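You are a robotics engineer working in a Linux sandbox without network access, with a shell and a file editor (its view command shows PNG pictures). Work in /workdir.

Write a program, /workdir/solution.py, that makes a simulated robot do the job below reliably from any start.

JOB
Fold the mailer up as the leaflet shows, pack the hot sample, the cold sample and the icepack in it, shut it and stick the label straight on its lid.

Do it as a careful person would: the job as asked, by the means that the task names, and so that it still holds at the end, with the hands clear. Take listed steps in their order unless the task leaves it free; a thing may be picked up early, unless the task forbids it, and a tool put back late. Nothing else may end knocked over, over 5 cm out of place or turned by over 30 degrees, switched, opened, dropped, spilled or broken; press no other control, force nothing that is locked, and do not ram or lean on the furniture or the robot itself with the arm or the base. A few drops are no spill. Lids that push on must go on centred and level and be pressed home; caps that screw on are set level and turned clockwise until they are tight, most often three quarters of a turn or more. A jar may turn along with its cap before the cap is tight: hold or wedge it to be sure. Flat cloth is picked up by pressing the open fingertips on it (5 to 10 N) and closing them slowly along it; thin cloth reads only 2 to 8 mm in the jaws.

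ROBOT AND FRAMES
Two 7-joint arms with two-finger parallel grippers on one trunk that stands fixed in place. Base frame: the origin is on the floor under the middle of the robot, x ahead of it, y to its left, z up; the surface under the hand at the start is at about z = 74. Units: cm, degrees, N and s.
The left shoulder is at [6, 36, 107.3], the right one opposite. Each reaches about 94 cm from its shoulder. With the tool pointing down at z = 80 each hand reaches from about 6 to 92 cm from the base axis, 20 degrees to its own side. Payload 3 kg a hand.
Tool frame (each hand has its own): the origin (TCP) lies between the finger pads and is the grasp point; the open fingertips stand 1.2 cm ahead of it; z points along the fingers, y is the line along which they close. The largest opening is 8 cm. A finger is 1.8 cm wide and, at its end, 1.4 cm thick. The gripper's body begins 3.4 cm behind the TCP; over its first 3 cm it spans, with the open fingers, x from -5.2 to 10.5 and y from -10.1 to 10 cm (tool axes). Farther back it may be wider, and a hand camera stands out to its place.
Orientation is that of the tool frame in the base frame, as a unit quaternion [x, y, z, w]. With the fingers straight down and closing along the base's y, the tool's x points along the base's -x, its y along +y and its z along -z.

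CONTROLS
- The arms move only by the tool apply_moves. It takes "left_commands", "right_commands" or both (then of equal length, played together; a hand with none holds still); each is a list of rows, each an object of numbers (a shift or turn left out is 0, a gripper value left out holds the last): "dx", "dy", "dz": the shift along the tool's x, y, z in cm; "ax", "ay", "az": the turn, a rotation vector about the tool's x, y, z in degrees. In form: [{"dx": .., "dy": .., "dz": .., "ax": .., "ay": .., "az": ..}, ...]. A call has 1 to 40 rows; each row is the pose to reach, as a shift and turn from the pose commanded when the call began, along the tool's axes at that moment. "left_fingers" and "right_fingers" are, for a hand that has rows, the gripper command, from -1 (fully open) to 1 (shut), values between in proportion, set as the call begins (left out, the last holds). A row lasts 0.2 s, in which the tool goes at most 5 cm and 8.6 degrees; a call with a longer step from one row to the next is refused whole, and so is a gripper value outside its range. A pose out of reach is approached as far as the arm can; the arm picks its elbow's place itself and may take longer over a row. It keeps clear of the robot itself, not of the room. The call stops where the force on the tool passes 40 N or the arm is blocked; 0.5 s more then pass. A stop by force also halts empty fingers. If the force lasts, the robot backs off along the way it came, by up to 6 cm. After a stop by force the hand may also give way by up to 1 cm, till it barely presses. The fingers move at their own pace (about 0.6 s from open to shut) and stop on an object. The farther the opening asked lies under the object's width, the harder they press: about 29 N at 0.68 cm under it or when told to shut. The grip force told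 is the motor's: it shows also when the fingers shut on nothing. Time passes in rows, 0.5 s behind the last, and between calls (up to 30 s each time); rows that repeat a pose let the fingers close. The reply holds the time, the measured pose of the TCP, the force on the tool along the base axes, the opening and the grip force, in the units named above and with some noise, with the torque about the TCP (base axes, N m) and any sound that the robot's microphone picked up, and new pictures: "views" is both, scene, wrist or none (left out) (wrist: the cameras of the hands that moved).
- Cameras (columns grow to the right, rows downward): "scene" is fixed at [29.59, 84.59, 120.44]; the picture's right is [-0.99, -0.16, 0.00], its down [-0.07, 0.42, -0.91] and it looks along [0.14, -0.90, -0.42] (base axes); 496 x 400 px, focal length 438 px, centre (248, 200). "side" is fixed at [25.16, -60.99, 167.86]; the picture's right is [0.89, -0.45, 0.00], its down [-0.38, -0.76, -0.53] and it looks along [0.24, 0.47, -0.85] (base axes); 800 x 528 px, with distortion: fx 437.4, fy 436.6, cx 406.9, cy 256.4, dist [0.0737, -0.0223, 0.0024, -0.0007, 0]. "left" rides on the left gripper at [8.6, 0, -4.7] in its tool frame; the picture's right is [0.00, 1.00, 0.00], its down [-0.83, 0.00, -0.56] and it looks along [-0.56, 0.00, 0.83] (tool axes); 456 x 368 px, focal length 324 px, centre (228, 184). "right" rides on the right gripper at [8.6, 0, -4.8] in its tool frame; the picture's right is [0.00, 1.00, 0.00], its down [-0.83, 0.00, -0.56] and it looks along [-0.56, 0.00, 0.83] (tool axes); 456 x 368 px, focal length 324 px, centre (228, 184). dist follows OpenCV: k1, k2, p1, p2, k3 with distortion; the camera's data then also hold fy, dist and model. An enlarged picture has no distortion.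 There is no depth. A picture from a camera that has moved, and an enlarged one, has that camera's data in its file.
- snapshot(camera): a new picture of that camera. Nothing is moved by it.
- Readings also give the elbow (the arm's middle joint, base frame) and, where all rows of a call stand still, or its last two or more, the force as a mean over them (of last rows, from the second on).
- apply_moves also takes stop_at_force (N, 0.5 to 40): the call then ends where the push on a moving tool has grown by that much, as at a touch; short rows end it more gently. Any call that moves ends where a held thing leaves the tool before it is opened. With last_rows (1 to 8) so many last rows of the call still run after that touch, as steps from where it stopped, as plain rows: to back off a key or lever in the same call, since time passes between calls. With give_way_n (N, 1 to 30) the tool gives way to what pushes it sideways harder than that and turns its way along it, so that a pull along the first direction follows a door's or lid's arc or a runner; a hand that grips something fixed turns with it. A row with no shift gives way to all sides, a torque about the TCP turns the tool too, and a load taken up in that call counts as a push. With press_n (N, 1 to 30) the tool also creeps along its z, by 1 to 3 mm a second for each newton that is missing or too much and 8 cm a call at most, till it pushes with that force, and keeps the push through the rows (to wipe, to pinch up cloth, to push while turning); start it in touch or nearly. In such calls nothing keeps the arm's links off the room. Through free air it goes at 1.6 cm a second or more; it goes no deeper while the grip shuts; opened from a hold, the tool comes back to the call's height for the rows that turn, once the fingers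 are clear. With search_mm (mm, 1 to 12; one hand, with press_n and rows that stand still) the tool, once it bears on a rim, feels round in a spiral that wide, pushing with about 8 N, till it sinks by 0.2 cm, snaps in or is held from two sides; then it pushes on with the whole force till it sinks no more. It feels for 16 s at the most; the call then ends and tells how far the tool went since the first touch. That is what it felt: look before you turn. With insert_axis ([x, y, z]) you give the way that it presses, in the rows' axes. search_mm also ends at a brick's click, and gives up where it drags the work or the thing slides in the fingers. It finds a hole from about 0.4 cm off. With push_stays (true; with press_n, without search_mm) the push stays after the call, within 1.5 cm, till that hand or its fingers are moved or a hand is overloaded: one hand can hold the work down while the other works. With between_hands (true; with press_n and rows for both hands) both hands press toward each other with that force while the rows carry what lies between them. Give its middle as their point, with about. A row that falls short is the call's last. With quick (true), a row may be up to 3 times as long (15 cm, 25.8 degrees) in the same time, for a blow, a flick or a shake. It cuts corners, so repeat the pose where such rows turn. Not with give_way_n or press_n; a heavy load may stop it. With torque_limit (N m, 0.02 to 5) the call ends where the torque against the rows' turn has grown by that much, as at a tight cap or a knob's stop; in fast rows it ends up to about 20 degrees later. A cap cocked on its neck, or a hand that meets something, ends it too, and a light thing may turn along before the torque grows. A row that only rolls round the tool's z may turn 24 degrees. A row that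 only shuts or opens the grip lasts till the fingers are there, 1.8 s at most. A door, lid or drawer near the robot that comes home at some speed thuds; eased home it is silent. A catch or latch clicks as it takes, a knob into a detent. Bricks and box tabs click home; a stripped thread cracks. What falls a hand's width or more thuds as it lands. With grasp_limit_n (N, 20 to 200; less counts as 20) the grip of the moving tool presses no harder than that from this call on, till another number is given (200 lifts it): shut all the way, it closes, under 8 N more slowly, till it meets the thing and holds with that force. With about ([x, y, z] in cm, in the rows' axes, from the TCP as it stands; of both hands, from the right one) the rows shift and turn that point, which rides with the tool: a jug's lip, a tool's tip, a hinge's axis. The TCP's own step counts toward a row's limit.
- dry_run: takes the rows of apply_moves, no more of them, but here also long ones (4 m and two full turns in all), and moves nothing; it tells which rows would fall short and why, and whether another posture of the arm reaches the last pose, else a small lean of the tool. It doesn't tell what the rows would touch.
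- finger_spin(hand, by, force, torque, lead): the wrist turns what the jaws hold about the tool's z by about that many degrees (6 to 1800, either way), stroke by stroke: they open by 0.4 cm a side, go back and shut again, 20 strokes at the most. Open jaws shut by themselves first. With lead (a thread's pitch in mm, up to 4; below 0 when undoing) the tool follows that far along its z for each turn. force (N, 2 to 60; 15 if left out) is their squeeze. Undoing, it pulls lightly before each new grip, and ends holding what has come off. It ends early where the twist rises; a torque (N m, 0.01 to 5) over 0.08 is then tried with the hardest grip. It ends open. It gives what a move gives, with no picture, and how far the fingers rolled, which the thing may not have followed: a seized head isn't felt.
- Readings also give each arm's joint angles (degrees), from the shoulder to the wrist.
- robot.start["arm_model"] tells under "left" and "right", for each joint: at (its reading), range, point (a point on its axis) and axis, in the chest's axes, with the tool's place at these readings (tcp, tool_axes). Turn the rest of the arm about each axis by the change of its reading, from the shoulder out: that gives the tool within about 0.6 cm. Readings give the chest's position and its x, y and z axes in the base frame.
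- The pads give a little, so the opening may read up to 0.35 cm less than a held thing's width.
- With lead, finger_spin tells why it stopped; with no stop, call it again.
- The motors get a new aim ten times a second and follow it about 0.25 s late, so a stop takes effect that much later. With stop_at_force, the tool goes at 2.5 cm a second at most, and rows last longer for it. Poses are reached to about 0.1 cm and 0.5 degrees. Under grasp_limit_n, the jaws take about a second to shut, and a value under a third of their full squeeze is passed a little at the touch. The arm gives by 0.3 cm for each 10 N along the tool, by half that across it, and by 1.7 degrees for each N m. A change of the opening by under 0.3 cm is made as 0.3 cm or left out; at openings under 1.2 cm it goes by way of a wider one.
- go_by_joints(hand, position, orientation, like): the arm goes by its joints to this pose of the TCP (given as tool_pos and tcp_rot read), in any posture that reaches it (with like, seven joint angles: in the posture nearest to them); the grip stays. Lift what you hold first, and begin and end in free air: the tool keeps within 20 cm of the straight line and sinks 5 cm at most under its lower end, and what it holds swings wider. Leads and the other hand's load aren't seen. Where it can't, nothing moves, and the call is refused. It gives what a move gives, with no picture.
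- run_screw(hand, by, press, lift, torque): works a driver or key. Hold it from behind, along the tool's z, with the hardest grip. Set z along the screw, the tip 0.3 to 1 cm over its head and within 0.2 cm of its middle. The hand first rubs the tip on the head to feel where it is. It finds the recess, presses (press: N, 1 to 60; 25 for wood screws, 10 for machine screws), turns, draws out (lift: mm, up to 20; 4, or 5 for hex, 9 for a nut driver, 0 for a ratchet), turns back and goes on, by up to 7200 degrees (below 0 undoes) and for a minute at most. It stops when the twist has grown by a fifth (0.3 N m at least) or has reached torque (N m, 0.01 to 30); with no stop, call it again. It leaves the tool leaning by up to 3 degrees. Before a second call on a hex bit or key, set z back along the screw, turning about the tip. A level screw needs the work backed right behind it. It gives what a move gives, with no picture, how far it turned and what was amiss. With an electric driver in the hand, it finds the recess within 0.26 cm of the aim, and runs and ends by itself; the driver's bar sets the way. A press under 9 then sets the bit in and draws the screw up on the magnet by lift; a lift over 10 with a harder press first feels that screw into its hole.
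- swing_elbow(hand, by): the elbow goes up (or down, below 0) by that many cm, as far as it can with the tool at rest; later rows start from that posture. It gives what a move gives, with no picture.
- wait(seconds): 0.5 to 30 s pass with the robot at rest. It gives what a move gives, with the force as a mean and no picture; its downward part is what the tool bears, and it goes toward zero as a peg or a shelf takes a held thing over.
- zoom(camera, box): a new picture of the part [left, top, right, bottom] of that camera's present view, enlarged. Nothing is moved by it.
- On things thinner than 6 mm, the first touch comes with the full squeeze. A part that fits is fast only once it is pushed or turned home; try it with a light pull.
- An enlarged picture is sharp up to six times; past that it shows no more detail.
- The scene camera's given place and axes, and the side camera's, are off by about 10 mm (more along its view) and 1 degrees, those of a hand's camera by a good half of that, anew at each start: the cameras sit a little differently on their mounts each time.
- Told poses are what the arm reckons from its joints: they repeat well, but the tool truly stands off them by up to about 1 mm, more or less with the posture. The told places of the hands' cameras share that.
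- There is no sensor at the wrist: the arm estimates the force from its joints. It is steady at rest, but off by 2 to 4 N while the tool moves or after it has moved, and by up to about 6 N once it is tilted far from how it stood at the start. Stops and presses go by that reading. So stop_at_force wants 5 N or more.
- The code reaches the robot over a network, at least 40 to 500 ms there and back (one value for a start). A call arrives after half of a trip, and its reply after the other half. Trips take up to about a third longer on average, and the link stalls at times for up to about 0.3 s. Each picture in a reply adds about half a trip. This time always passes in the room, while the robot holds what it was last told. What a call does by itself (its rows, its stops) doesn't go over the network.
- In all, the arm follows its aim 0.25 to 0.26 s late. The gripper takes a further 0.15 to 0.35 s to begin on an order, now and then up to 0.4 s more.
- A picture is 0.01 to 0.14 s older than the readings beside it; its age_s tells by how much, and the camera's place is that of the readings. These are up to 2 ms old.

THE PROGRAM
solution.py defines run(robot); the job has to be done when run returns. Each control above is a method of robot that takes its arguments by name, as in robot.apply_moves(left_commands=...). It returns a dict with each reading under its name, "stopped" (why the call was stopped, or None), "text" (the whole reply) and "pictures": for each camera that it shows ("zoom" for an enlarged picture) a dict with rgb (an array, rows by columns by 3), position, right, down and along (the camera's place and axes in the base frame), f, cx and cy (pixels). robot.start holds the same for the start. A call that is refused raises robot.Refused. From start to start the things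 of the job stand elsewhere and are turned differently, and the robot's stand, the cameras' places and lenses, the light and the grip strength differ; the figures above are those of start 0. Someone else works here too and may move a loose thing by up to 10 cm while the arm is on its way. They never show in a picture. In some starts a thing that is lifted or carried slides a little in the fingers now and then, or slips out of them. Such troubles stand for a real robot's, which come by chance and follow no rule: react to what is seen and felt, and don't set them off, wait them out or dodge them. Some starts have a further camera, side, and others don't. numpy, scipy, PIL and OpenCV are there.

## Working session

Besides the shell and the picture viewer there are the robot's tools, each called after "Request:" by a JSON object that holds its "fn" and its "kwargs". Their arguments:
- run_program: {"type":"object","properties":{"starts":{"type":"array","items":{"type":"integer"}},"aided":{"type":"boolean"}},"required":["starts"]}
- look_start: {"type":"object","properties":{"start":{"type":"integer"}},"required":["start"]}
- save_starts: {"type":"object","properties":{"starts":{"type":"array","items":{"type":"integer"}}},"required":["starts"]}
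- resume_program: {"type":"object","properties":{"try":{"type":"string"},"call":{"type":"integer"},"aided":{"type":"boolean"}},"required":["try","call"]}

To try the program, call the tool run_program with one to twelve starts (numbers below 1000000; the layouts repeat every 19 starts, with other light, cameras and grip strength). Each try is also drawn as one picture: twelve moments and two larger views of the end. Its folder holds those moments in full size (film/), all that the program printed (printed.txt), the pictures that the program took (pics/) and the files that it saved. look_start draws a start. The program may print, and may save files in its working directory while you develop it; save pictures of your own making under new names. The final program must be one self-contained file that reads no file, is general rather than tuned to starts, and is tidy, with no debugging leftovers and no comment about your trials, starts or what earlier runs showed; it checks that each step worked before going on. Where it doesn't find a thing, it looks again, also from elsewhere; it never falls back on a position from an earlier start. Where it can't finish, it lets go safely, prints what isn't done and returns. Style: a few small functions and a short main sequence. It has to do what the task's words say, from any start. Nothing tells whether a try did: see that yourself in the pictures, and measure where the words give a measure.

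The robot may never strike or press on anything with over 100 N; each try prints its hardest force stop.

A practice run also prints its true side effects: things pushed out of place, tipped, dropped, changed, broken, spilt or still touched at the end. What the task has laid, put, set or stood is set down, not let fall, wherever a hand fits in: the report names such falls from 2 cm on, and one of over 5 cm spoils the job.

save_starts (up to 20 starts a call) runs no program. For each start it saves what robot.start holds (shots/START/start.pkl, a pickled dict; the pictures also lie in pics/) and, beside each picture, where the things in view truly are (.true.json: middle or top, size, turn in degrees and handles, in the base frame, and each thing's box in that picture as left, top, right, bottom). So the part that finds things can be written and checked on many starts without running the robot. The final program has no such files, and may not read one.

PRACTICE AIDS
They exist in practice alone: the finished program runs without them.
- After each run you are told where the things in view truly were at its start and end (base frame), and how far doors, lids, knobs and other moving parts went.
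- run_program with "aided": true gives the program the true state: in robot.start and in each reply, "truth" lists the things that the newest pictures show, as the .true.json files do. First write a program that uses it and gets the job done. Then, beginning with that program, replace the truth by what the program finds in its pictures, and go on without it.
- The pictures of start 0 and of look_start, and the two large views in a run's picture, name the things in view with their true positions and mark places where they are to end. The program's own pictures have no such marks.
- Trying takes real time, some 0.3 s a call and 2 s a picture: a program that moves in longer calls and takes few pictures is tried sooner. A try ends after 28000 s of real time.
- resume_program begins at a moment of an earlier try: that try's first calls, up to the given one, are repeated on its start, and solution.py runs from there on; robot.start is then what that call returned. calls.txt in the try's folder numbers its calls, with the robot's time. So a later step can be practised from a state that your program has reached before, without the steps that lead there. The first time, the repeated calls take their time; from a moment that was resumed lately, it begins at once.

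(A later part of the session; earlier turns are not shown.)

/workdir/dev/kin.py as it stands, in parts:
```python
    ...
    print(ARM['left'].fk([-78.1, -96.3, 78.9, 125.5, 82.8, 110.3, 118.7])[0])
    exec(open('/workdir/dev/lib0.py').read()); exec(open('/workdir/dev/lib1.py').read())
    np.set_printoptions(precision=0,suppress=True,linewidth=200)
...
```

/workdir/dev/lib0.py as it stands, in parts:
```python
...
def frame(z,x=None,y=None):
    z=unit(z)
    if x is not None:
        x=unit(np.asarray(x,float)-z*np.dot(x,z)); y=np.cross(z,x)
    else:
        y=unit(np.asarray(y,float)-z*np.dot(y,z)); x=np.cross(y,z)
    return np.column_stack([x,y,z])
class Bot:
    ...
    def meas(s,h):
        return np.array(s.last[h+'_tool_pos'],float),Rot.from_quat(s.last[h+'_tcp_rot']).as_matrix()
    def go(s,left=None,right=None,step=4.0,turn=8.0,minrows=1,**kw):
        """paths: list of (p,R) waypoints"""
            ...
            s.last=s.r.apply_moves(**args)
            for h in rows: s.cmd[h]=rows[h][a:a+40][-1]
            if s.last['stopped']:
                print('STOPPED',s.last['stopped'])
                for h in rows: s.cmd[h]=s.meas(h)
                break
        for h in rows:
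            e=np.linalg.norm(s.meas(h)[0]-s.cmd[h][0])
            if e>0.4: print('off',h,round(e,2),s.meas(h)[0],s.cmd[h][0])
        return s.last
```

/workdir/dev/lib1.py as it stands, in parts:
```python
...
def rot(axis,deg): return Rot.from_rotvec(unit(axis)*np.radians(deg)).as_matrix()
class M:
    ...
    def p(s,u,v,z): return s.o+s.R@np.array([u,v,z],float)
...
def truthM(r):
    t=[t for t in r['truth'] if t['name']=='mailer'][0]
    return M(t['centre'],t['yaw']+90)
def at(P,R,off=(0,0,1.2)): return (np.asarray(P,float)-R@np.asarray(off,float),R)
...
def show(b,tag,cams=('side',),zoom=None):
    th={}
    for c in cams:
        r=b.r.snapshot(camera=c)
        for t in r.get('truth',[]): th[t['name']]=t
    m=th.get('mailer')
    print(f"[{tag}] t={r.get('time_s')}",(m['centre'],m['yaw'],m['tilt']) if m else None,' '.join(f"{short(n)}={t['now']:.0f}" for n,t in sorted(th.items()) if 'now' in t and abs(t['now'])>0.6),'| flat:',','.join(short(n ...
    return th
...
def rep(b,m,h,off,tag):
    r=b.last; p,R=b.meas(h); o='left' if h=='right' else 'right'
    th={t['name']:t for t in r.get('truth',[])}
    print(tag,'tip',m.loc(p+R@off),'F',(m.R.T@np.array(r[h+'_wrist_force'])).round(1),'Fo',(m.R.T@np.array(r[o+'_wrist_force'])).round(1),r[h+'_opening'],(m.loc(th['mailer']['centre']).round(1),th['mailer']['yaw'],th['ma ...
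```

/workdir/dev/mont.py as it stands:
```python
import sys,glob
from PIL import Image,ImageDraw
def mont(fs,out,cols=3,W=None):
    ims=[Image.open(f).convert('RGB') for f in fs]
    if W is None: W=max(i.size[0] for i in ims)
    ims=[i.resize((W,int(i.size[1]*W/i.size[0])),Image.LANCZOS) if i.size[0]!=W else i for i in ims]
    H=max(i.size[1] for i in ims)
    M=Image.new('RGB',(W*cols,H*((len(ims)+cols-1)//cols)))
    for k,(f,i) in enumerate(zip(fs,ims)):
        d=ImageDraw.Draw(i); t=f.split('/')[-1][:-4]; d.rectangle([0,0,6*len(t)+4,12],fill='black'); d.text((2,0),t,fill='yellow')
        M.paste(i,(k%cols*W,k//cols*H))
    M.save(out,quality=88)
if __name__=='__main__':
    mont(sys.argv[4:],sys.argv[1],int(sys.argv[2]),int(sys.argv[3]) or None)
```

```bash
cd /workdir; python3 - <<'E'
s=open('dev/lib0.py').read()
s=s.replace("""            if e>0.4: print('off',h,round(e,2),s.meas(h)[0],s.cmd[h][0])
""","""            if e>0.7:
                print('off',h,round(e,2),s.meas(h)[0],s.cmd[h][0],s.last[h+'_joint angles'],[l for l in s.last['text'].split('\\n') if len(l)>70])
                if e>1.0: s.cmd[h]=s.meas(h)
""")
open('dev/lib0.py','w').write(s)
E
cat dev/lib0.py dev/lib1.py > solution.py; cat >> solution.py <<'E'
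def run(robot):
    b=Bot(robot); m=truthM(robot.start)
    RL=rot(m.v,18)@frame(-Z,x=m.u)
    R0=frame(-Z,x=-m.u)
    b.go(right=[at(m.p(-14,-8,15),R0)],right_fingers=-1)
    b.go(left=[at(m.p(4,22,20),frame(-Z,x=m.v)),at(m.p(4,15,15),RL)],right=[at(m.p(-14.5,0,3),R0)],left_fingers=-1)
    b.go(left=[at(m.p(0,0,5),RL),at(m.p(0,0,1.0),RL)])
    b.go(left=[at(m.p(0,0,0.1),RL)]*3,step=0.2); rep(b,m,'left',(0,0,1.2),'hold')
    print(b.last['left_joint angles'],b.last['right_joint angles'])
    off=(-0.88,0,1.2)
    P=lambda t:rep(b,m,'right',off,t)
    b.go(right=[at(m.p(-13.0,0,0.8),R0,off)])
    r=b.go(right=[at(m.p(-13.0,0,0.0),R0,off)]*3,step=0.2); P('touch')
    for u in (-12.2,-11.8):
        b.go(right=[at(m.p(u,0,0.03),R0,off)]*2,step=0.2,views='wrist'); P('push')
    def pt(th,L): return at(m.p(-5.9-L*np.cos(np.radians(th)),0,0.05+L*np.sin(np.radians(th))),rot(m.v,-min(th*0.2,20))@R0,off)
    for t in (2,5,10,20,30):
        b.go(right=[pt(t,5.9)]*2,step=0.15,views='wrist'); P(t)
    b.go(right=[pt(t,6.1-t*0.015) for t in range(34,62,4)]); P(60)
    for top in (60,90,110,130):
        b.go(right=[pt(t,5.2) for t in range(60,top+1,5)],views='wrist'); P(f'at {top}')
        b.go(right=[pt(t,5.2) for t in range(top,15,-10)],views='wrist'); P(f'rel {top}')
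        b.go(right=[pt(t,5.2) for t in range(20,60,10)])
E
```

```text
(no output)
```

Request:
{"fn": "run_program", "kwargs": {"starts": [6], "aided": true}}

```text
start 6: the program ran to its end; ended at 45 s after 26 calls; force stops 0; side effects: sample box is still touched; picture: runs/009_start6/film.png
truly, at the start (base frame, cm): mailer middle [49.0, -3.7, 74.1], turned -80.0 degrees; hot sample middle [56.5, 39.3, 75.2], turned 96.0 degrees; mailer inside top [49.4, -3.6, 74.3], turned -80.0 degrees; cold sample middle [49.1, 38.2, 75.2], turned 99.0 degrees; icepack middle [41.7, 37.1, 75.2], turned 102.0 degrees; label middle [63.1, -39.0, 81.5], turned -88.0 degrees; mailer right back ear middle [59.9, -14.6, 74.1], turned to 0.0 degrees (shut 90.0, open 0.0); sample tray middle [49.1, 38.2, 74.4], turned 99.0 degrees; mailer right lid wing middle [68.7, -12.0, 74.1], turned to 0.0 degrees (shut 90.0, open 0.0); mailer right outer wall middle [51.3, -17.0, 74.1], turned to -0.0 degrees (shut 90.0, open 0.0); mailer right wall top middle [51.9, -20.4, 74.1], turned to 0.0 degrees (shut 90.0, open 0.0); mailer right inner wall middle [52.5, -23.8, 74.1], turned to 0.0 degrees (shut 90.0, open 0.0); mailer back wall middle [57.9, -2.2, 74.1], turned to -0.0 degrees (shut 90.0, open 0.0); mailer lid middle [66.7, -0.6, 74.1], turned to -0.0 degrees (shut 90.0, open 0.0); label feeder middle [66.4, -38.8, 77.7], turned -88.0 degrees; mailer right front ear middle [42.4, -17.7, 74.1], turned to -0.0 degrees (shut 90.0, open 0.0)
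truly, at the end (base frame, cm): mailer middle [49.0, -3.7, 74.1], turned -80.0 degrees; hot sample middle [56.5, 39.3, 75.2], turned 96.0 degrees; mailer inside top [49.4, -3.6, 74.3], turned -80.0 degrees; cold sample middle [49.1, 38.2, 75.2], turned 99.0 degrees; icepack middle [41.7, 37.1, 75.2], turned 102.0 degrees; label middle [63.1, -39.0, 81.5], turned -88.0 degrees; mailer front wall middle [40.1, -5.3, 74.1], turned to 0.0 degrees (shut 90.0, open 0.0); mailer back wall middle [58.0, -2.2, 74.1], turned to 0.0 degrees (shut 90.0, open 0.0); mailer right outer wall middle [51.3, -17.0, 74.1], turned to 0.0 degrees (shut 90.0, open 0.0); mailer left outer wall middle [46.7, 9.6, 74.1], turned to 0.0 degrees (shut 90.0, open 0.0); mailer right front ear middle [42.4, -17.7, 74.2], turned to 0.0 degrees (shut 90.0, open 0.0); mailer left front ear middle [38.1, 7.2, 74.2], turned to 0.0 degrees (shut 90.0, open 0.0); mailer right back ear middle [60.0, -14.6, 74.1], turned to 0.0 degrees (shut 90.0, open 0.0); mailer left back ear middle [55.7, 10.2, 74.2], turned to 0.0 degrees (shut 90.0, open 0.0); mailer right wall top middle [51.9, -20.5, 74.2], turned to -0.0 degrees (shut 90.0, open 0.0); mailer left wall top middle [46.1, 13.0, 74.2], turned to -0.0 degrees (shut 90.0, open 0.0)
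truly, parts that move: mailer right back ear turns from 90 (shut) to 0 (open) degrees: 0 at the start, 0 to 0 on the way, 0 at the end; mailer right lid wing turns from 90 (shut) to 0 (open) degrees: 0 at the start, 0 to 0 on the way, 0 at the end; mailer right outer wall turns from 90 (shut) to 0 (open) degrees: -0 at the start, -0 to -0 on the way, 0 at the end; mailer right wall top turns from 90 (shut) to 0 (open) degrees: 0 at the start, 0 to 0 on the way, -0 at the end; mailer right inner wall turns from 90 (shut) to 0 (open) degrees: 0 at the start, 0 to 0 on the way, 0 at the end; mailer back wall turns from 90 (shut) to 0 (open) degrees: -0 at the start, -0 to -0 on the way, 0 at the end; mailer lid turns from 90 (shut) to 0 (open) degrees: -0 at the start, -0 to -0 on the way, -0 at the end; mailer right front ear turns from 90 (shut) to 0 (open) degrees: -0 at the start, -0 to -0 on the way, 0 at the end
-6.09 77.18] [37.43 -5.74 76.96] [61.0, 20.5, -11.2, 150.2, 18.3, 9.1, 22.3] ['right hand out of reach, approached as far as the arm can: row 1 (row 1: the arm would meet the other arm; short by 2.4 cm and 6.0 degrees)']
rel 90 tip [-12.75  -0.02   2.  ] F [ 0.  -0.5 -0.4] Fo [-3.1  2.1 12.3] 7.99 (array([0. , 0. , 0.1]), -80.0, 0)  
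off right 3.84 [35.55 -6.09 77.18] [38.84 -5.49 79.06] [61.0, 20.5, -11.2, 150.2, 18.3, 9.1, 22.3] ['right hand out of reach, approached as far as the arm can: row 1 (row 1: the arm would meet the other arm; short by 1.9 cm and 3.0 degrees)']
off right 8.69 [35.55 -6.09 77.18] [43.72 -4.63 79.76] [61.0, 20.5, -11.2, 150.2, 18.3, 9.1, 22.3] ['right hand out of reach, approached as far as the arm can: row 1 (row 1: the arm would meet the other arm; short by 2.3 cm and 5.0 degrees)']
at 110 tip [-12.75  -0.02   2.  ] F [ 0.1 -0.6 -0.4] Fo [-3.1  2.2 12.1] 7.99 (array([0. , 0. , 0.1]), -80.0, 0)  
off right 1.92 [35.55 -6.09 77.18] [37.43 -5.74 76.96] [61.0, 20.5, -11.2, 150.2, 18.3, 9.1, 22.3] ['right hand out of reach, approached as far as the arm can: row 1 (row 1: the arm would meet the other arm; short by 2.9 cm and 6.0 degrees)']
rel 110 tip [-12.75  -0.02   2.  ] F [-0.  -0.6 -0.2] Fo [-3.2  2.1 12.1] 7.99 (array([0. , 0. , 0.1]), -80.0, 0)  
off right 3.84 [35.55 -6.09 77.18] [38.84 -5.49 79.06] [61.0, 20.5, -11.2, 150.2, 18.3, 9.1, 22.3] ['right hand out of reach, approached as far as the arm can: row 1 (row 1: the arm would meet the other arm; short by 1.9 cm and 3.0 degrees)']
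off right 10.01 [35.55 -6.09 77.18] [45.26 -4.36 78.86] [61.0, 20.5, -11.2, 150.2, 18.3, 9.1, 22.3] ['right hand out of reach, approached as far as the arm can: row 1 (row 1: the arm would meet the other arm; short by 2.3 cm and 5.0 degrees)']
at 130 tip [-12.75  -0.02   2.  ] F [ 0.1 -0.6 -0.3] Fo [-3.2  2.3 12. ] 7.99 (array([0. , 0. , 0.1]), -80.0, 0)  
off right 1.92 [35.55 -6.09 77.18] [37.43 -5.74 76.96] [61.0, 20.5, -11.2, 150.2, 18.3, 9.1, 22.3] ['right hand out of reach, approached as far as the arm can: row 1 (row 1: the arm would meet the other arm; short by 3.3 cm and 6.0 degrees)']
rel 130 tip [-12.75  -0.02   2.  ] F [ 0.2 -0.4 -0.5] Fo [-3.1  2.5 12.1] 7.99 (array([0. , 0. , 0.1]), -80.0, 0)  
off right 3.84 [35.55 -6.09 77.18] [38.84 -5.49 79.06] [61.0, 20.5, -11.2, 150.2, 18.3, 9.1, 22.3] ['right hand out of reach, approached as far as the arm can: row 1 (row 1: the arm would meet the other arm; short by 1.9 cm and 3.0 degrees)']
```

```bash
cd /workdir; head -14 runs/009_start6/printed.txt | cut -c1-330; python3 dev/mont.py /tmp/a.jpg 2 700 runs/009_start6/film/0[4]* runs/009_start6/film/11*
```

```text
hold tip [ 0.04 -0.06  0.56] F [-3.8  2.6 12.4] Fo [-0.  -1.8  0.5] 7.99 (array([0. , 0. , 0.1]), -80.0, 0)  
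[23.3, 42.8, 16.9, 106.9, 2.2, 43.8, -134.6] [32.3, 17.7, 10.3, 151.5, -15.3, 11.6, 47.6]
off right 2.15 [34.74 -6.16 78.07] [35.33 -6.11 76.  ] [32.5, 18.0, 10.1, 151.3, -15.5, 11.5, 47.8] ['right hand out of reach, approached as far as the arm can: row 1 (row 1: the arm would meet the other arm; short by 2.1 cm and 0.0 degrees)']
off right 1.72 [34.97 -6.17 76.88] [35.33 -6.11 75.2 ] [56.8, 20.3, -7.6, 150.5, 15.5, 9.7, 24.2] ['right hand out of reach, approached as far as the arm can: row 8 (row 8: the arm would meet the other arm; short by 0.4 cm and 0.0 degrees)']
touch tip [-13.37   0.01   1.68] F [-0.4 -1.8  1.4] Fo [-3.7  2.6 12.2] 7.99 (array([0. , 0. , 0.1]), -80.0, 0)  
off right 2.01 [34.98 -6.17 76.88] [36.12 -5.97 75.23] [56.8, 20.3, -7.6, 150.5, 15.5, 9.7, 24.2] ['right hand out of reach, approached as far as the arm can: row 2 (row 2: the arm would meet the other arm; short by 0.4 cm and 0.0 degrees)']
push tip [-13.36   0.     1.68] F [-0.3 -1.6  1.2] Fo [-3.5  2.4 12.4] 7.99 (array([0. , 0. , 0.1]), -80.0, 0)  
off right 2.27 [34.98 -6.17 76.88] [36.51 -5.9  75.23] [56.8, 20.3, -7.6, 150.5, 15.5, 9.7, 24.2] ['right hand out of reach, approached as far as the arm can: row 2 (row 2: the arm would meet the other arm; short by 0.4 cm and 0.0 degrees)']
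push tip [-13.36   0.     1.68] F [-0.4 -1.5  1.3] Fo [-3.7  2.3 12.3] 7.99 (array([0. , 0. , 0.1]), -80.0, 0)  
off right 2.11 [34.98 -6.17 76.88] [36.51 -5.9  75.45] [56.8, 20.3, -7.6, 150.5, 15.5, 9.7, 24.2] ['right hand out of reach, approached as far as the arm can: row 3 (row 3: the arm would meet the other arm; short by 0.4 cm and 0.0 degrees)']
2 tip [-13.36   0.     1.68] F [-0.2 -1.6  1.1] Fo [-3.4  2.4 12.3] 7.99 (array([0. , 0. , 0.1]), -80.0, 0)  
off right 1.93 [34.97 -6.17 76.88] [36.51 -5.9  75.75] [56.8, 20.3, -7.6, 150.5, 15.5, 9.7, 24.2] ['right hand out of reach, approached as far as the arm can: row 3 (row 3: the arm would meet the other arm; short by 0.4 cm and 0.0 degrees)']
5 tip [-13.37   0.01   1.68] F [-0.4 -1.7  1.4] Fo [-3.3  2.4 12.4] 7.99 (array([0. , 0. , 0.1]), -80.0, 0)  
off right 1.73 [34.98 -6.17 76.88] [36.56 -5.89 76.24] [56.8, 20.3, -7.6, 150.5, 15.5, 9.7, 24.2] ['right hand out of reach, approached as far as the arm can: row 3 (row 3: the arm would meet the other arm; short by 0.4 cm and 1.0 degrees)']
```

View /tmp/a.jpg

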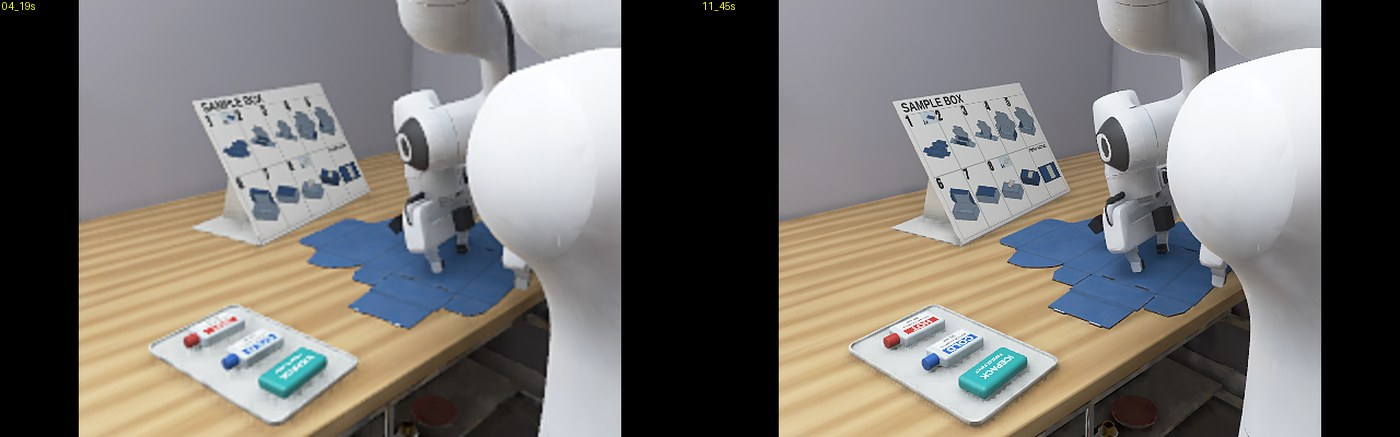

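```bash
cd /workdir; cat >> dev/lib1.py <<'E'
def rows_for(b,h,poses):
    p0,R0=b.cmd[h]; L=[]
    for p,R in poses:
        d=R0.T@(np.asarray(p)-p0); w=np.degrees(Rot.from_matrix(R0.T@R).as_rotvec())
        L.append(dict(zip(('dx','dy','dz','ax','ay','az'),map(float,[*d,*w]))))
    return L
def ori(h,yaw,lean,leandir):
    """yaw: camera azimuth turned outward from 'toward the robot'; lean of the body toward azimuth leandir (deg, mirrored for the right)"""
    s=1 if h=='left' else -1
    R=rot(Z,-s*yaw)@frame(-Z,x=[-1,0,0])
    d=np.array([np.cos(np.radians(leandir)),s*np.sin(np.radians(leandir)),0])
    return rot(np.cross(Z,d),lean)@R
E
cat dev/lib0.py dev/lib1.py > solution.py; cat >> solution.py <<'E'
import re
def run(robot):
    b=Bot(robot)
    first=True
    for (yl,ll,yr,lr) in [(90,0,90,0),(90,10,90,10),(90,20,90,20),(90,30,90,30),(90,45,90,45),(90,0,90,30),(90,0,90,45),(90,0,90,60),(0,0,0,0),(0,20,0,20),(0,40,0,40),(0,0,90,0),(0,0,90,30),(0,30,90,0),(0,30,90,30),(-90,20,90,20),(-90,30,-90,30),(-90,45,-90,45),(-90,45,90,0)]:
        RL=ori('left',yl,ll,90); RR=ori('right',yr,lr,90)
        ys=[20,20]+list(np.arange(15,-0.1,-0.5))
        L=[at([52,y,85],RL) for y in ys]; R=[at([52,-y,85],RR) for y in ys]
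        r=robot.dry_run(left_commands=rows_for(b,'left',L),right_commands=rows_for(b,'right',R))
        if first: print(r); first=False
        k=re.search(r'row (\d+): ([^;]*); short by ([\d.]+)',r['text'])
        print((yl,ll,yr,lr),(2*ys[int(k.group(1))-1],k.group(2),k.group(3)) if k else r['text'][:200])
E
```

```text
(no output)
```

Request:
{"fn": "run_program", "kwargs": {"starts": [6]}}

```text
start 6: the program ran to its end; ended at 8 s after 19 calls; force stops 0; side effects: none; picture: runs/010_start6/film.png
truly, at the start (base frame, cm): mailer middle [49.0, -3.7, 74.1], turned -80.0 degrees; hot sample middle [56.5, 39.3, 75.2], turned 96.0 degrees; mailer inside top [49.4, -3.6, 74.3], turned -80.0 degrees; cold sample middle [49.1, 38.2, 75.2], turned 99.0 degrees; icepack middle [41.7, 37.1, 75.2], turned 102.0 degrees; label middle [63.1, -39.0, 81.5], turned -88.0 degrees; mailer right back ear middle [59.9, -14.6, 74.1], turned to 0.0 degrees (shut 90.0, open 0.0); sample tray middle [49.1, 38.2, 74.4], turned 99.0 degrees; mailer right lid wing middle [68.7, -12.0, 74.1], turned to 0.0 degrees (shut 90.0, open 0.0); mailer right outer wall middle [51.3, -17.0, 74.1], turned to -0.0 degrees (shut 90.0, open 0.0); mailer right wall top middle [51.9, -20.4, 74.1], turned to 0.0 degrees (shut 90.0, open 0.0); mailer right inner wall middle [52.5, -23.8, 74.1], turned to 0.0 degrees (shut 90.0, open 0.0); mailer back wall middle [57.9, -2.2, 74.1], turned to -0.0 degrees (shut 90.0, open 0.0); mailer lid middle [66.7, -0.6, 74.1], turned to -0.0 degrees (shut 90.0, open 0.0); label feeder middle [66.4, -38.8, 77.7], turned -88.0 degrees; mailer right front ear middle [42.4, -17.7, 74.1], turned to -0.0 degrees (shut 90.0, open 0.0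)
truly, at the end (base frame, cm): mailer middle [49.0, -3.7, 74.1], turned -80.0 degrees; hot sample middle [56.5, 39.3, 75.2], turned 96.0 degrees; mailer inside top [49.4, -3.6, 74.3], turned -80.0 degrees; cold sample middle [49.1, 38.2, 75.2], turned 99.0 degrees; icepack middle [41.7, 37.1, 75.2], turned 102.0 degrees; label middle [63.1, -39.0, 81.5], turned -88.0 degrees; mailer right back ear middle [59.9, -14.6, 74.1], turned to 0.0 degrees (shut 90.0, open 0.0); sample tray middle [49.1, 38.2, 74.4], turned 99.0 degrees; mailer right lid wing middle [68.7, -12.0, 74.1], turned to 0.0 degrees (shut 90.0, open 0.0); mailer right outer wall middle [51.3, -17.0, 74.1], turned to -0.0 degrees (shut 90.0, open 0.0); mailer right wall top middle [51.9, -20.4, 74.1], turned to 0.0 degrees (shut 90.0, open 0.0); mailer right inner wall middle [52.5, -23.8, 74.1], turned to 0.0 degrees (shut 90.0, open 0.0); mailer back wall middle [57.9, -2.2, 74.1], turned to -0.0 degrees (shut 90.0, open 0.0); mailer lid middle [66.7, -0.6, 74.1], turned to -0.0 degrees (shut 90.0, open 0.0); label feeder middle [66.4, -38.8, 77.7], turned -88.0 degrees; mailer right front ear middle [42.4, -17.7, 74.1], turned to -0.0 degrees (shut 90.0, open 0.0)
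truly, parts that move: mailer right back ear turns from 90 (shut) to 0 (open) degrees: 0 at the start, 0 to 0 on the way, 0 at the end; mailer right lid wing turns from 90 (shut) to 0 (open) degrees: 0 at the start, 0 to 0 on the way, 0 at the end; mailer right outer wall turns from 90 (shut) to 0 (open) degrees: -0 at the start, -0 to -0 on the way, -0 at the end; mailer right wall top turns from 90 (shut) to 0 (open) degrees: 0 at the start, 0 to 0 on the way, 0 at the end; mailer right inner wall turns from 90 (shut) to 0 (open) degrees: 0 at the start, 0 to 0 on the way, 0 at the end; mailer back wall turns from 90 (shut) to 0 (open) degrees: -0 at the start, -0 to -0 on the way, -0 at the end; mailer lid turns from 90 (shut) to 0 (open) degrees: -0 at the start, -0 to -0 on the way, -0 at the end; mailer right front ear turns from 90 (shut) to 0 (open) degrees: -0 at the start, -0 to -0 on the way, -0 at the end
{'stopped': None, 'text': 'every row is in reach', 'every row is in reach': '', 'pictures': {}}
(90, 0, 90, 0) every row is in reach
(90, 10, 90, 10) every row is in reach
(90, 20, 90, 20) every row is in reach
(90, 30, 90, 30) every row is in reach
(90, 45, 90, 45) every row is in reach
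(90, 0, 90, 30) every row is in reach
(90, 0, 90, 45) every row is in reach
(90, 0, 90, 60) every row is in reach
(0, 0, 0, 0) every row is in reach
(0, 20, 0, 20) every row is in reach
(0, 40, 0, 40) every row is in reach
(0, 0, 90, 0) every row is in reach
(0, 0, 90, 30) every row is in reach
(0, 30, 90, 0) every row is in reach
(0, 30, 90, 30) every row is in reach
(-90, 20, 90, 20) every row is in reach
(-90, 30, -90, 30) every row is in reach
(-90, 45, -90, 45) every row is in reach
(-90, 45, 90, 0) every row is in reach
```

```bash
cd /workdir; cat dev/lib0.py dev/lib1.py > solution.py; cat >> solution.py <<'E'
import re
def run(robot):
    b=Bot(robot)
    b.go(right=[at([50,-35,95],ori('right',45,0,90))])
    for yl,ll in [(0,0),(0,30),(90,30),(90,45),(90,20),(90,0)]:
      r=b.go(left=[at([52,5,90],ori('left',yl,ll,90))],left_fingers=1,right_fingers=1)
      print('left',yl,ll,r['left_joint angles'])
      for yr,lr in [(90,0),(90,20),(90,30),(90,45),(90,60),(0,0),(0,30),(0,50),(-70,45)]:
        RR=ori('right',yr,lr,90)
        ys=[30,27]+list(np.arange(26,-0.1,-0.7))
        R=[at([52,5-y,90],RR) for y in ys]
        r=robot.dry_run(right_commands=rows_for(b,'right',R))
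        k=re.search(r'row (\d+): ([^;]*); short by ([\d.]+)',r['text'])
        print('   ',(yr,lr),(round(ys[int(k.group(1))-1]+float(k.group(3)),1),k.group(2)[-12:],k.group(3)) if k else r['text'][:200])
E
```

```text
(no output)
```

Request:
{"fn": "run_program", "kwargs": {"starts": [6], "aided": true}}

```text
start 6: the program ran to its end; ended at 37 s after 61 calls; force stops 0; side effects: none; picture: runs/011_start6/film.png
truly, at the start (base frame, cm): mailer middle [49.0, -3.7, 74.1], turned -80.0 degrees; hot sample middle [56.5, 39.3, 75.2], turned 96.0 degrees; mailer inside top [49.4, -3.6, 74.3], turned -80.0 degrees; cold sample middle [49.1, 38.2, 75.2], turned 99.0 degrees; icepack middle [41.7, 37.1, 75.2], turned 102.0 degrees; label middle [63.1, -39.0, 81.5], turned -88.0 degrees; mailer right back ear middle [59.9, -14.6, 74.1], turned to 0.0 degrees (shut 90.0, open 0.0); sample tray middle [49.1, 38.2, 74.4], turned 99.0 degrees; mailer right lid wing middle [68.7, -12.0, 74.1], turned to 0.0 degrees (shut 90.0, open 0.0); mailer right outer wall middle [51.3, -17.0, 74.1], turned to -0.0 degrees (shut 90.0, open 0.0); mailer right wall top middle [51.9, -20.4, 74.1], turned to 0.0 degrees (shut 90.0, open 0.0); mailer right inner wall middle [52.5, -23.8, 74.1], turned to 0.0 degrees (shut 90.0, open 0.0); mailer back wall middle [57.9, -2.2, 74.1], turned to -0.0 degrees (shut 90.0, open 0.0); mailer lid middle [66.7, -0.6, 74.1], turned to -0.0 degrees (shut 90.0, open 0.0); label feeder middle [66.4, -38.8, 77.7], turned -88.0 degrees; mailer right front ear middle [42.4, -17.7, 74.1], turned to -0.0 degrees (shut 90.0, open 0.0)
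truly, at the end (base frame, cm): mailer middle [49.0, -3.7, 74.1], turned -80.0 degrees; hot sample middle [56.5, 39.3, 75.2], turned 96.0 degrees; mailer inside top [49.4, -3.6, 74.3], turned -80.0 degrees; cold sample middle [49.1, 38.2, 75.2], turned 99.0 degrees; icepack middle [41.7, 37.1, 75.2], turned 102.0 degrees; label middle [63.1, -39.0, 81.5], turned -88.0 degrees; mailer left back ear middle [55.6, 10.3, 74.1], turned to 0.0 degrees (shut 90.0, open 0.0); mailer left outer wall middle [46.7, 9.6, 74.1], turned to -0.0 degrees (shut 90.0, open 0.0); mailer back wall middle [57.9, -2.2, 74.1], turned to -0.0 degrees (shut 90.0, open 0.0); mailer left wall top middle [46.1, 13.0, 74.1], turned to 0.0 degrees (shut 90.0, open 0.0); mailer left inner wall middle [45.5, 16.4, 74.1], turned to 0.0 degrees (shut 90.0, open 0.0); mailer left lid wing middle [64.8, 10.7, 74.1], turned to 0.0 degrees (shut 90.0, open 0.0); mailer left front ear middle [38.1, 7.2, 74.1], turned to -0.0 degrees (shut 90.0, open 0.0); mailer front wall middle [40.1, -5.2, 74.1], turned to 0.0 degrees (shut 90.0, open 0.0); mailer lid middle [66.7, -0.6, 74.1], turned to -0.0 degrees (shut 90.0, open 0.0); mailer right inner wall middle [52.5, -23.8, 74.1], turned to 0.0 degrees (shut 90.0, open 0.0)
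truly, parts that move: mailer right back ear turns from 90 (shut) to 0 (open) degrees: 0 at the start, 0 to 0 on the way, 0 at the end; mailer right lid wing turns from 90 (shut) to 0 (open) degrees: 0 at the start, 0 to 0 on the way, 0 at the end; mailer right outer wall turns from 90 (shut) to 0 (open) degrees: -0 at the start, -0 to -0 on the way, -0 at the end; mailer right wall top turns from 90 (shut) to 0 (open) degrees: 0 at the start, 0 to 0 on the way, 0 at the end; mailer right inner wall turns from 90 (shut) to 0 (open) degrees: 0 at the start, 0 to 0 on the way, 0 at the end; mailer back wall turns from 90 (shut) to 0 (open) degrees: -0 at the start, -0 to -0 on the way, -0 at the end; mailer lid turns from 90 (shut) to 0 (open) degrees: -0 at the start, -0 to -0 on the way, -0 at the end; mailer right front ear turns from 90 (shut) to 0 (open) degrees: -0 at the start, -0 to -0 on the way, -0 at the end
left 0 0 [18.4, 14.5, 15.7, 125.8, -6.0, 40.3, 37.9]
    (90, 0) (np.float64(9.1), 'he other arm', '0.6')
    (90, 20) (np.float64(3.3), 'he other arm', '0.4')
    (90, 30) every row is in reach
    (90, 45) every row is in reach
    (90, 60) every row is in reach
    (0, 0) (np.float64(9.2), 'he other arm', '0.7')
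    (0, 30) every row is in reach
    (0, 50) every row is in reach
    (-70, 45) every row is in reach
left 0 30 [-1.0, 13.5, 32.1, 133.6, 45.2, 26.7, -10.2]
    (90, 0) (np.float64(4.3), 'he other arm', '0.7')
    (90, 20) every row is in reach
    (90, 30) every row is in reach
    (90, 45) every row is in reach
    (90, 60) every row is in reach
    (0, 0) (np.float64(4.3), 'he other arm', '0.7')
    (0, 30) every row is in reach
    (0, 50) every row is in reach
    (-70, 45) every row is in reach
left 90 30 [-12.8, 15.6, 43.9, 134.4, 39.6, 24.2, -96.4]
    (90, 0) (np.float64(2.9), 'he other arm', '0.7')
    (90, 20) every row is in reach
    (90, 30) every row is in reach
    (90, 45) every row is in reach
    (90, 60) every row is in reach
    (0, 0) (np.float64(2.8), 'he other arm', '0.6')
    (0, 30) every row is in reach
    (0, 50) every row is in reach
    (-70, 45) every row is in reach
left 90 45 [-26.3, 20.9, 54.8, 134.2, 62.7, 26.7, -122.0]
    (90, 0) (np.float64(2.0), 'he other arm', '0.5')
    (90, 20) every row is in reach
    (90, 30) every row is in reach
    (90, 45) every row is in reach
    (90, 60) every row is in reach
    (0, 0) (np.float64(2.0), 'he other arm', '0.5')
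    (0, 30) every row is in reach
    (0, 50) every row is in reach
    (-70, 45) every row is in reach
left 90 20 [-3.5, 13.9, 35.1, 133.4, 21.2, 26.3, -78.3]
    (90, 0) (np.float64(3.3), 'he other arm', '0.4')
    (90, 20) every row is in reach
    (90, 30) every row is in reach
    (90, 45) every row is in reach
    (90, 60) every row is in reach
    (0, 0) (np.float64(3.4), 'he other arm', '0.5')
    (0, 30) every row is in reach
    (0, 50) every row is in reach
    (-70, 45) every row is in reach
left 90 0 [10.6, 15.3, 23.4, 125.6, -9.0, 40.8, -49.7]
    (90, 0) (np.float64(9.2), 'he other arm', '0.7')
    (90, 20) (np.float64(3.4), 'he other arm', '0.5')
    (90, 30) every row is in reach
    (90, 45) every row is in reach
    (90, 60) every row is in reach
    (0, 0) (np.float64(9.2), 'he other arm', '0.7')
    (0, 30) every row is in reach
    (0, 50) every row is in reach
    (-70, 45) every row is in reach
```

```bash
cd /workdir; cat dev/lib0.py dev/lib1.py > solution.py; cat >> solution.py <<'E'
def run(robot):
    b=Bot(robot); m=truthM(robot.start)
    RL=rot(m.u,-20)@frame(-Z,x=m.v)
    R0=frame(-Z,x=-m.v)
    b.go(left=[at(m.p(0,-3,15),RL)],right=[at(m.p(0,-24.5,12),R0)],left_fingers=-0.8,right_fingers=-0.8)
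    b.go(left=[at(m.p(0,-3,1.2),RL)],right=[at(m.p(0,-24.5,1),R0)])
    b.go(left=[at(m.p(0,-3,0.1),RL)]*3,step=0.2); rep(b,m,'left',(0,0,1.2),'hold')
    off=(-0.88,0,1.2)
    P=lambda t:rep(b,m,'right',off,t)
    r=b.go(right=[at(m.p(0,-24.5,0.0),R0,off)]*3,step=0.2); P('touch')
    for u in (-23.6,-23.2):
        b.go(right=[at(m.p(0,u,0.03),R0,off)]*2,step=0.2,views='wrist'); P('push')
    def pt(th,L): return at(m.p(0,-10.3-L*np.cos(np.radians(th)),0.05+L*np.sin(np.radians(th))),rot(m.u,min(th*0.5,50))@R0,off)
    for t in (1,3,6,10,20,30):
        b.go(right=[pt(t,12.9)]*2,step=0.25,views='wrist'); P(t)
    b.go(right=[pt(t,12.9-(t-30)*0.05) for t in range(33,61,3)],views='wrist'); P(60)
    b.go(right=[pt(t,11.4) for t in range(60,15,-10)],views='wrist'); P(f'rel 60')
    b.go(right=[pt(20,5)])
    for top in (60,90,110,130):
        b.go(right=[pt(t,5.2) for t in range(20,top+1,5)]); P(f'at {top}'); show(b,'')
        b.go(right=[pt(t,5.2) for t in range(top,15,-10)]); P(f'rel {top}'); show(b,'')
E
```

```text
(no output)
```

Request:
{"fn": "run_program", "kwargs": {"starts": [6], "aided": true}}

```text
start 6: the program ran to its end; ended at 67 s after 31 calls; force stops 0; side effects: sample box is still touched; picture: runs/012_start6/film.png
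truly, at the start (base frame, cm): mailer middle [49.0, -3.7, 74.1], turned -80.0 degrees; hot sample middle [56.5, 39.3, 75.2], turned 96.0 degrees; mailer inside top [49.4, -3.6, 74.3], turned -80.0 degrees; cold sample middle [49.1, 38.2, 75.2], turned 99.0 degrees; icepack middle [41.7, 37.1, 75.2], turned 102.0 degrees; label middle [63.1, -39.0, 81.5], turned -88.0 degrees; mailer right back ear middle [59.9, -14.6, 74.1], turned to 0.0 degrees (shut 90.0, open 0.0); sample tray middle [49.1, 38.2, 74.4], turned 99.0 degrees; mailer right lid wing middle [68.7, -12.0, 74.1], turned to 0.0 degrees (shut 90.0, open 0.0); mailer right outer wall middle [51.3, -17.0, 74.1], turned to -0.0 degrees (shut 90.0, open 0.0); mailer right wall top middle [51.9, -20.4, 74.1], turned to 0.0 degrees (shut 90.0, open 0.0); mailer right inner wall middle [52.5, -23.8, 74.1], turned to 0.0 degrees (shut 90.0, open 0.0); mailer back wall middle [57.9, -2.2, 74.1], turned to -0.0 degrees (shut 90.0, open 0.0); mailer lid middle [66.7, -0.6, 74.1], turned to -0.0 degrees (shut 90.0, open 0.0); label feeder middle [66.4, -38.8, 77.7], turned -88.0 degrees; mailer right front ear middle [42.4, -17.7, 74.1], turned to -0.0 degrees (shut 90.0, open 0.0)
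truly, at the end (base frame, cm): mailer middle [49.1, -3.6, 74.1], turned -80.0 degrees; hot sample middle [56.5, 39.3, 75.2], turned 96.0 degrees; mailer inside top [49.5, -3.5, 74.3], turned -80.0 degrees; cold sample middle [49.1, 38.2, 75.2], turned 99.0 degrees; icepack middle [41.7, 37.1, 75.2], turned 102.0 degrees; label middle [63.1, -39.0, 81.5], turned -88.0 degrees; mailer right wall top middle [51.9, -20.3, 74.2], turned to -0.1 degrees (shut 90.0, open 0.0); mailer right outer wall middle [51.4, -16.9, 74.2], turned to 0.0 degrees (shut 90.0, open 0.0); mailer right inner wall middle [52.5, -23.7, 74.2], turned to 0.1 degrees (shut 90.0, open 0.0); mailer back wall middle [58.0, -2.1, 74.1], turned to 0.0 degrees (shut 90.0, open 0.0); mailer front wall middle [40.2, -5.1, 74.2], turned to 0.0 degrees (shut 90.0, open 0.0); mailer right front ear middle [42.4, -17.5, 74.2], turned to 0.0 degrees (shut 90.0, open 0.0); mailer right back ear middle [60.0, -14.5, 74.2], turned to 0.0 degrees (shut 90.0, open 0.0); mailer left outer wall middle [46.8, 9.7, 74.1], turned to 0.0 degrees (shut 90.0, open 0.0); mailer left back ear middle [55.7, 10.3, 74.2], turned to 0.0 degrees (shut 90.0, open 0.0); mailer left front ear middle [38.2, 7.3, 74.2], turned to 0.0 degrees (shut 90.0, open 0.0)
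truly, parts that move: mailer right back ear turns from 90 (shut) to 0 (open) degrees: 0 at the start, 0 to 0 on the way, 0 at the end; mailer right lid wing turns from 90 (shut) to 0 (open) degrees: 0 at the start, 0 to 0 on the way, 0 at the end; mailer right outer wall turns from 90 (shut) to 0 (open) degrees: -0 at the start, -0 to 2.6 on the way, 0 at the end; mailer right wall top turns from 90 (shut) to 0 (open) degrees: 0 at the start, -0.5 to 8 on the way, -0.1 at the end; mailer right inner wall turns from 90 (shut) to 0 (open) degrees: 0 at the start, -0.5 to 7.9 on the way, 0.1 at the end; mailer back wall turns from 90 (shut) to 0 (open) degrees: -0 at the start, -0 to -0 on the way, 0 at the end; mailer lid turns from 90 (shut) to 0 (open) degrees: -0 at the start, -0 to -0 on the way, -0 at the end; mailer right front ear turns from 90 (shut) to 0 (open) degrees: -0 at the start, -0 to -0 on the way, 0 at the end
2   0.28] F [  0.2 -10.5  -1.3] Fo [-0.8  6.1 12.1] 7.2 (array([0. , 0.2, 0.1]), -80.0, 0) Row=1 
3 tip [ -0.02 -23.5    0.72] F [ 0.9 -9.8 -0.2] Fo [-1.1  6.1 11.8] 7.2 (array([0. , 0.2, 0.1]), -80.0, 0) Row=3 
6 tip [ -0.01 -23.43   1.46] F [ 0.4 -9.  -0.7] Fo [-1.1  6.1 12.2] 7.2 (array([0. , 0.2, 0.1]), -80.0, 0) Riw=3 Row=3 Rwt=3 
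10 tip [  0.02 -23.22   2.33] F [ 0.  -8.6  0. ] Fo [-0.9  6.2 11.6] 7.2 (array([0. , 0.2, 0.1]), -80.0, 0) Riw=8 Row=2 Rwt=8 
20 tip [ -0.03 -22.38   4.46] F [-0.3 -0.4 -0.3] Fo [-0.2  3.9 10.9] 7.2 (array([0.1, 0.1, 0.1]), -80.0, 0)  
30 tip [ -0.01 -21.48   6.48] F [-0.3 -1.1 -0.6] Fo [-0.3  3.6 11.5] 7.2 (array([0.1, 0.1, 0.1]), -80.0, 0)  
60 tip [ -0.02 -16.     9.93] F [-0.9 -1.9 -0.4] Fo [ 0.   2.4 10.6] 7.2 (array([0.1, 0.1, 0.1]), -80.0, 0)  
rel 60 tip [ -0.03 -21.     3.94] F [-1.2 -0.8  0.4] Fo [-0.8  4.3 11.9] 7.2 (array([0.1, 0.1, 0.1]), -80.0, 0)  
at 60 tip [ -0.04 -12.87   4.57] F [-0.3 -2.2 -0.7] Fo [ 0.2  4.  11.6] 7.2 (array([0.1, 0.1, 0.1]), -80.0, 0)  
[] t=None ([49.1, -3.6, 74.1], -80.0, 0)  | flat: B,F,Lbe,Lfe,Low,Rbe,Rfe,Riw,Row,Rwt
rel 60 tip [ -0.01 -15.21   1.78] F [-0.1 -1.9 -0.2] Fo [-0.1  2.5 10.6] 7.2 (array([0.1, 0.1, 0.1]), -80.0, 0)  
[] t=None ([49.1, -3.6, 74.1], -80.0, 0)  | flat: B,F,Lbe,Lfe,Low,Rbe,Rfe,Riw,Row,Rwt
at 90 tip [  0.   -10.31   5.28] F [-1.8 -1.9  0.9] Fo [-0.3  3.7 11.7] 7.2 (array([0.1, 0.1, 0.1]), -80.0, 0)  
[] t=None ([49.1, -3.6, 74.1], -80.0, 0)  | flat: B,F,Lbe,Lfe,Low,Rbe,Rfe,Riw,Row,Rwt
rel 90 tip [  0.01 -15.2    1.82] F [-1.2 -2.4  0.7] Fo [0.4 1.1 9.6] 7.2 (array([0.1, 0.1, 0.1]), -80.0, 0)  
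[] t=None ([49.1, -3.6, 74.1], -80.0, 0)  | flat: B,F,Lbe,Lfe,Low,Rbe,Rfe,Riw,Row,Rwt
at 110 tip [-0.03 -8.53  4.93] F [-1.8 -3.1  1.7] Fo [ 0.4  2.2 10.8] 7.2 (array([0.1, 0.1, 0.1]), -80.0, 0)  
[] t=None ([49.1, -3.6, 74.1], -80.0, 0)  | flat: B,F,Lbe,Lfe,Low,Rbe,Rfe,Riw,Row,Rwt
rel 110 tip [  0.04 -15.15   1.86] F [-1.3 -1.4  0.2] Fo [ 0.3  2.3 10.7] 7.2 (array([0.1, 0.1, 0.1]), -80.0, 0)  
[] t=None ([49.1, -3.6, 74.1], -80.0, 0)  | flat: B,F,Lbe,Lfe,Low,Rbe,Rfe,Riw,Row,Rwt
at 130 tip [ 0.07 -7.08  4.15] F [-2.  -4.8  4.6] Fo [ 0.4  2.  10.3] 7.2 (array([0.1, 0.1, 0.1]), -80.0, 0)  
[] t=None ([49.1, -3.6, 74.1], -80.0, 0)  | flat: B,F,Lbe,Lfe,Low,Rbe,Rfe,Riw,Row,Rwt
rel 130 tip [  0.02 -15.24   1.86] F [ 0.5 -2.1  0.9] Fo [ 0.1  1.4 10.7] 7.2 (array([0.1, 0.1, 0.1]), -80.0, 0)  
[] t=None ([49.1, -3.6, 74.1], -80.0, 0)  | flat: B,F,Lbe,Lfe,Low,Rbe,Rfe,Riw,Row,Rwt
```

```bash
cd /workdir; cat dev/lib0.py dev/lib1.py > solution.py; cat >> solution.py <<'E'
def run(robot):
    b=Bot(robot); m=truthM(robot.start)
    RL=rot(m.v,20)@frame(-Z,x=m.u)
    R0=frame(-Z,x=-m.u)
    b.go(right=[at(m.p(-14,0,15),R0)],right_fingers=-1)
    b.go(left=[at(m.p(4,0,15),RL)],right=[at(m.p(-13.2,0,1),R0)],left_fingers=-1)
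    b.go(left=[at(m.p(0.5,0,1.2),RL)])
    b.go(left=[at(m.p(0.5,0,0.1),RL)]*3,step=0.2); rep(b,m,'left',(0,0,1.2),'hold')
    off=(-0.88,0,1.2)
    P=lambda t:rep(b,m,'right',off,t)
    r=b.go(right=[at(m.p(-13.0,0,0.0),R0,off)]*3,step=0.2); P('touch')
    for u in (-11.9,):
        b.go(right=[at(m.p(u,0,0.03),R0,off)]*2,step=0.2,views='wrist'); P('push')
    def pt(th,L): return at(m.p(-5.9-L*np.cos(np.radians(th)),0,0.05+L*np.sin(np.radians(th))),rot(m.v,-np.clip((th-20)*0.5,0,40))@R0,off)
    for t in (10,20,30):
        b.go(right=[pt(t-5,6.0),pt(t,6.0)],step=0.2,views='wrist'); P(t)
    b.go(right=[pt(t,6.0-(t-30)*0.025) for t in range(34,62,4)]); P(60)
    for top in (60,90,110,130,150):
        b.go(right=[pt(t,5.2) for t in range(60,top+1,5)],views='wrist'); P(f'at {top}')
        b.go(right=[pt(t,5.2) for t in range(top,15,-10)],views='wrist'); P(f'rel {top}')
        r=robot.wait(seconds=10); show(b,'later',('right',))
        b.go(right=[pt(t,5.2) for t in range(20,60,10)])
E
```

```text
(no output)
```

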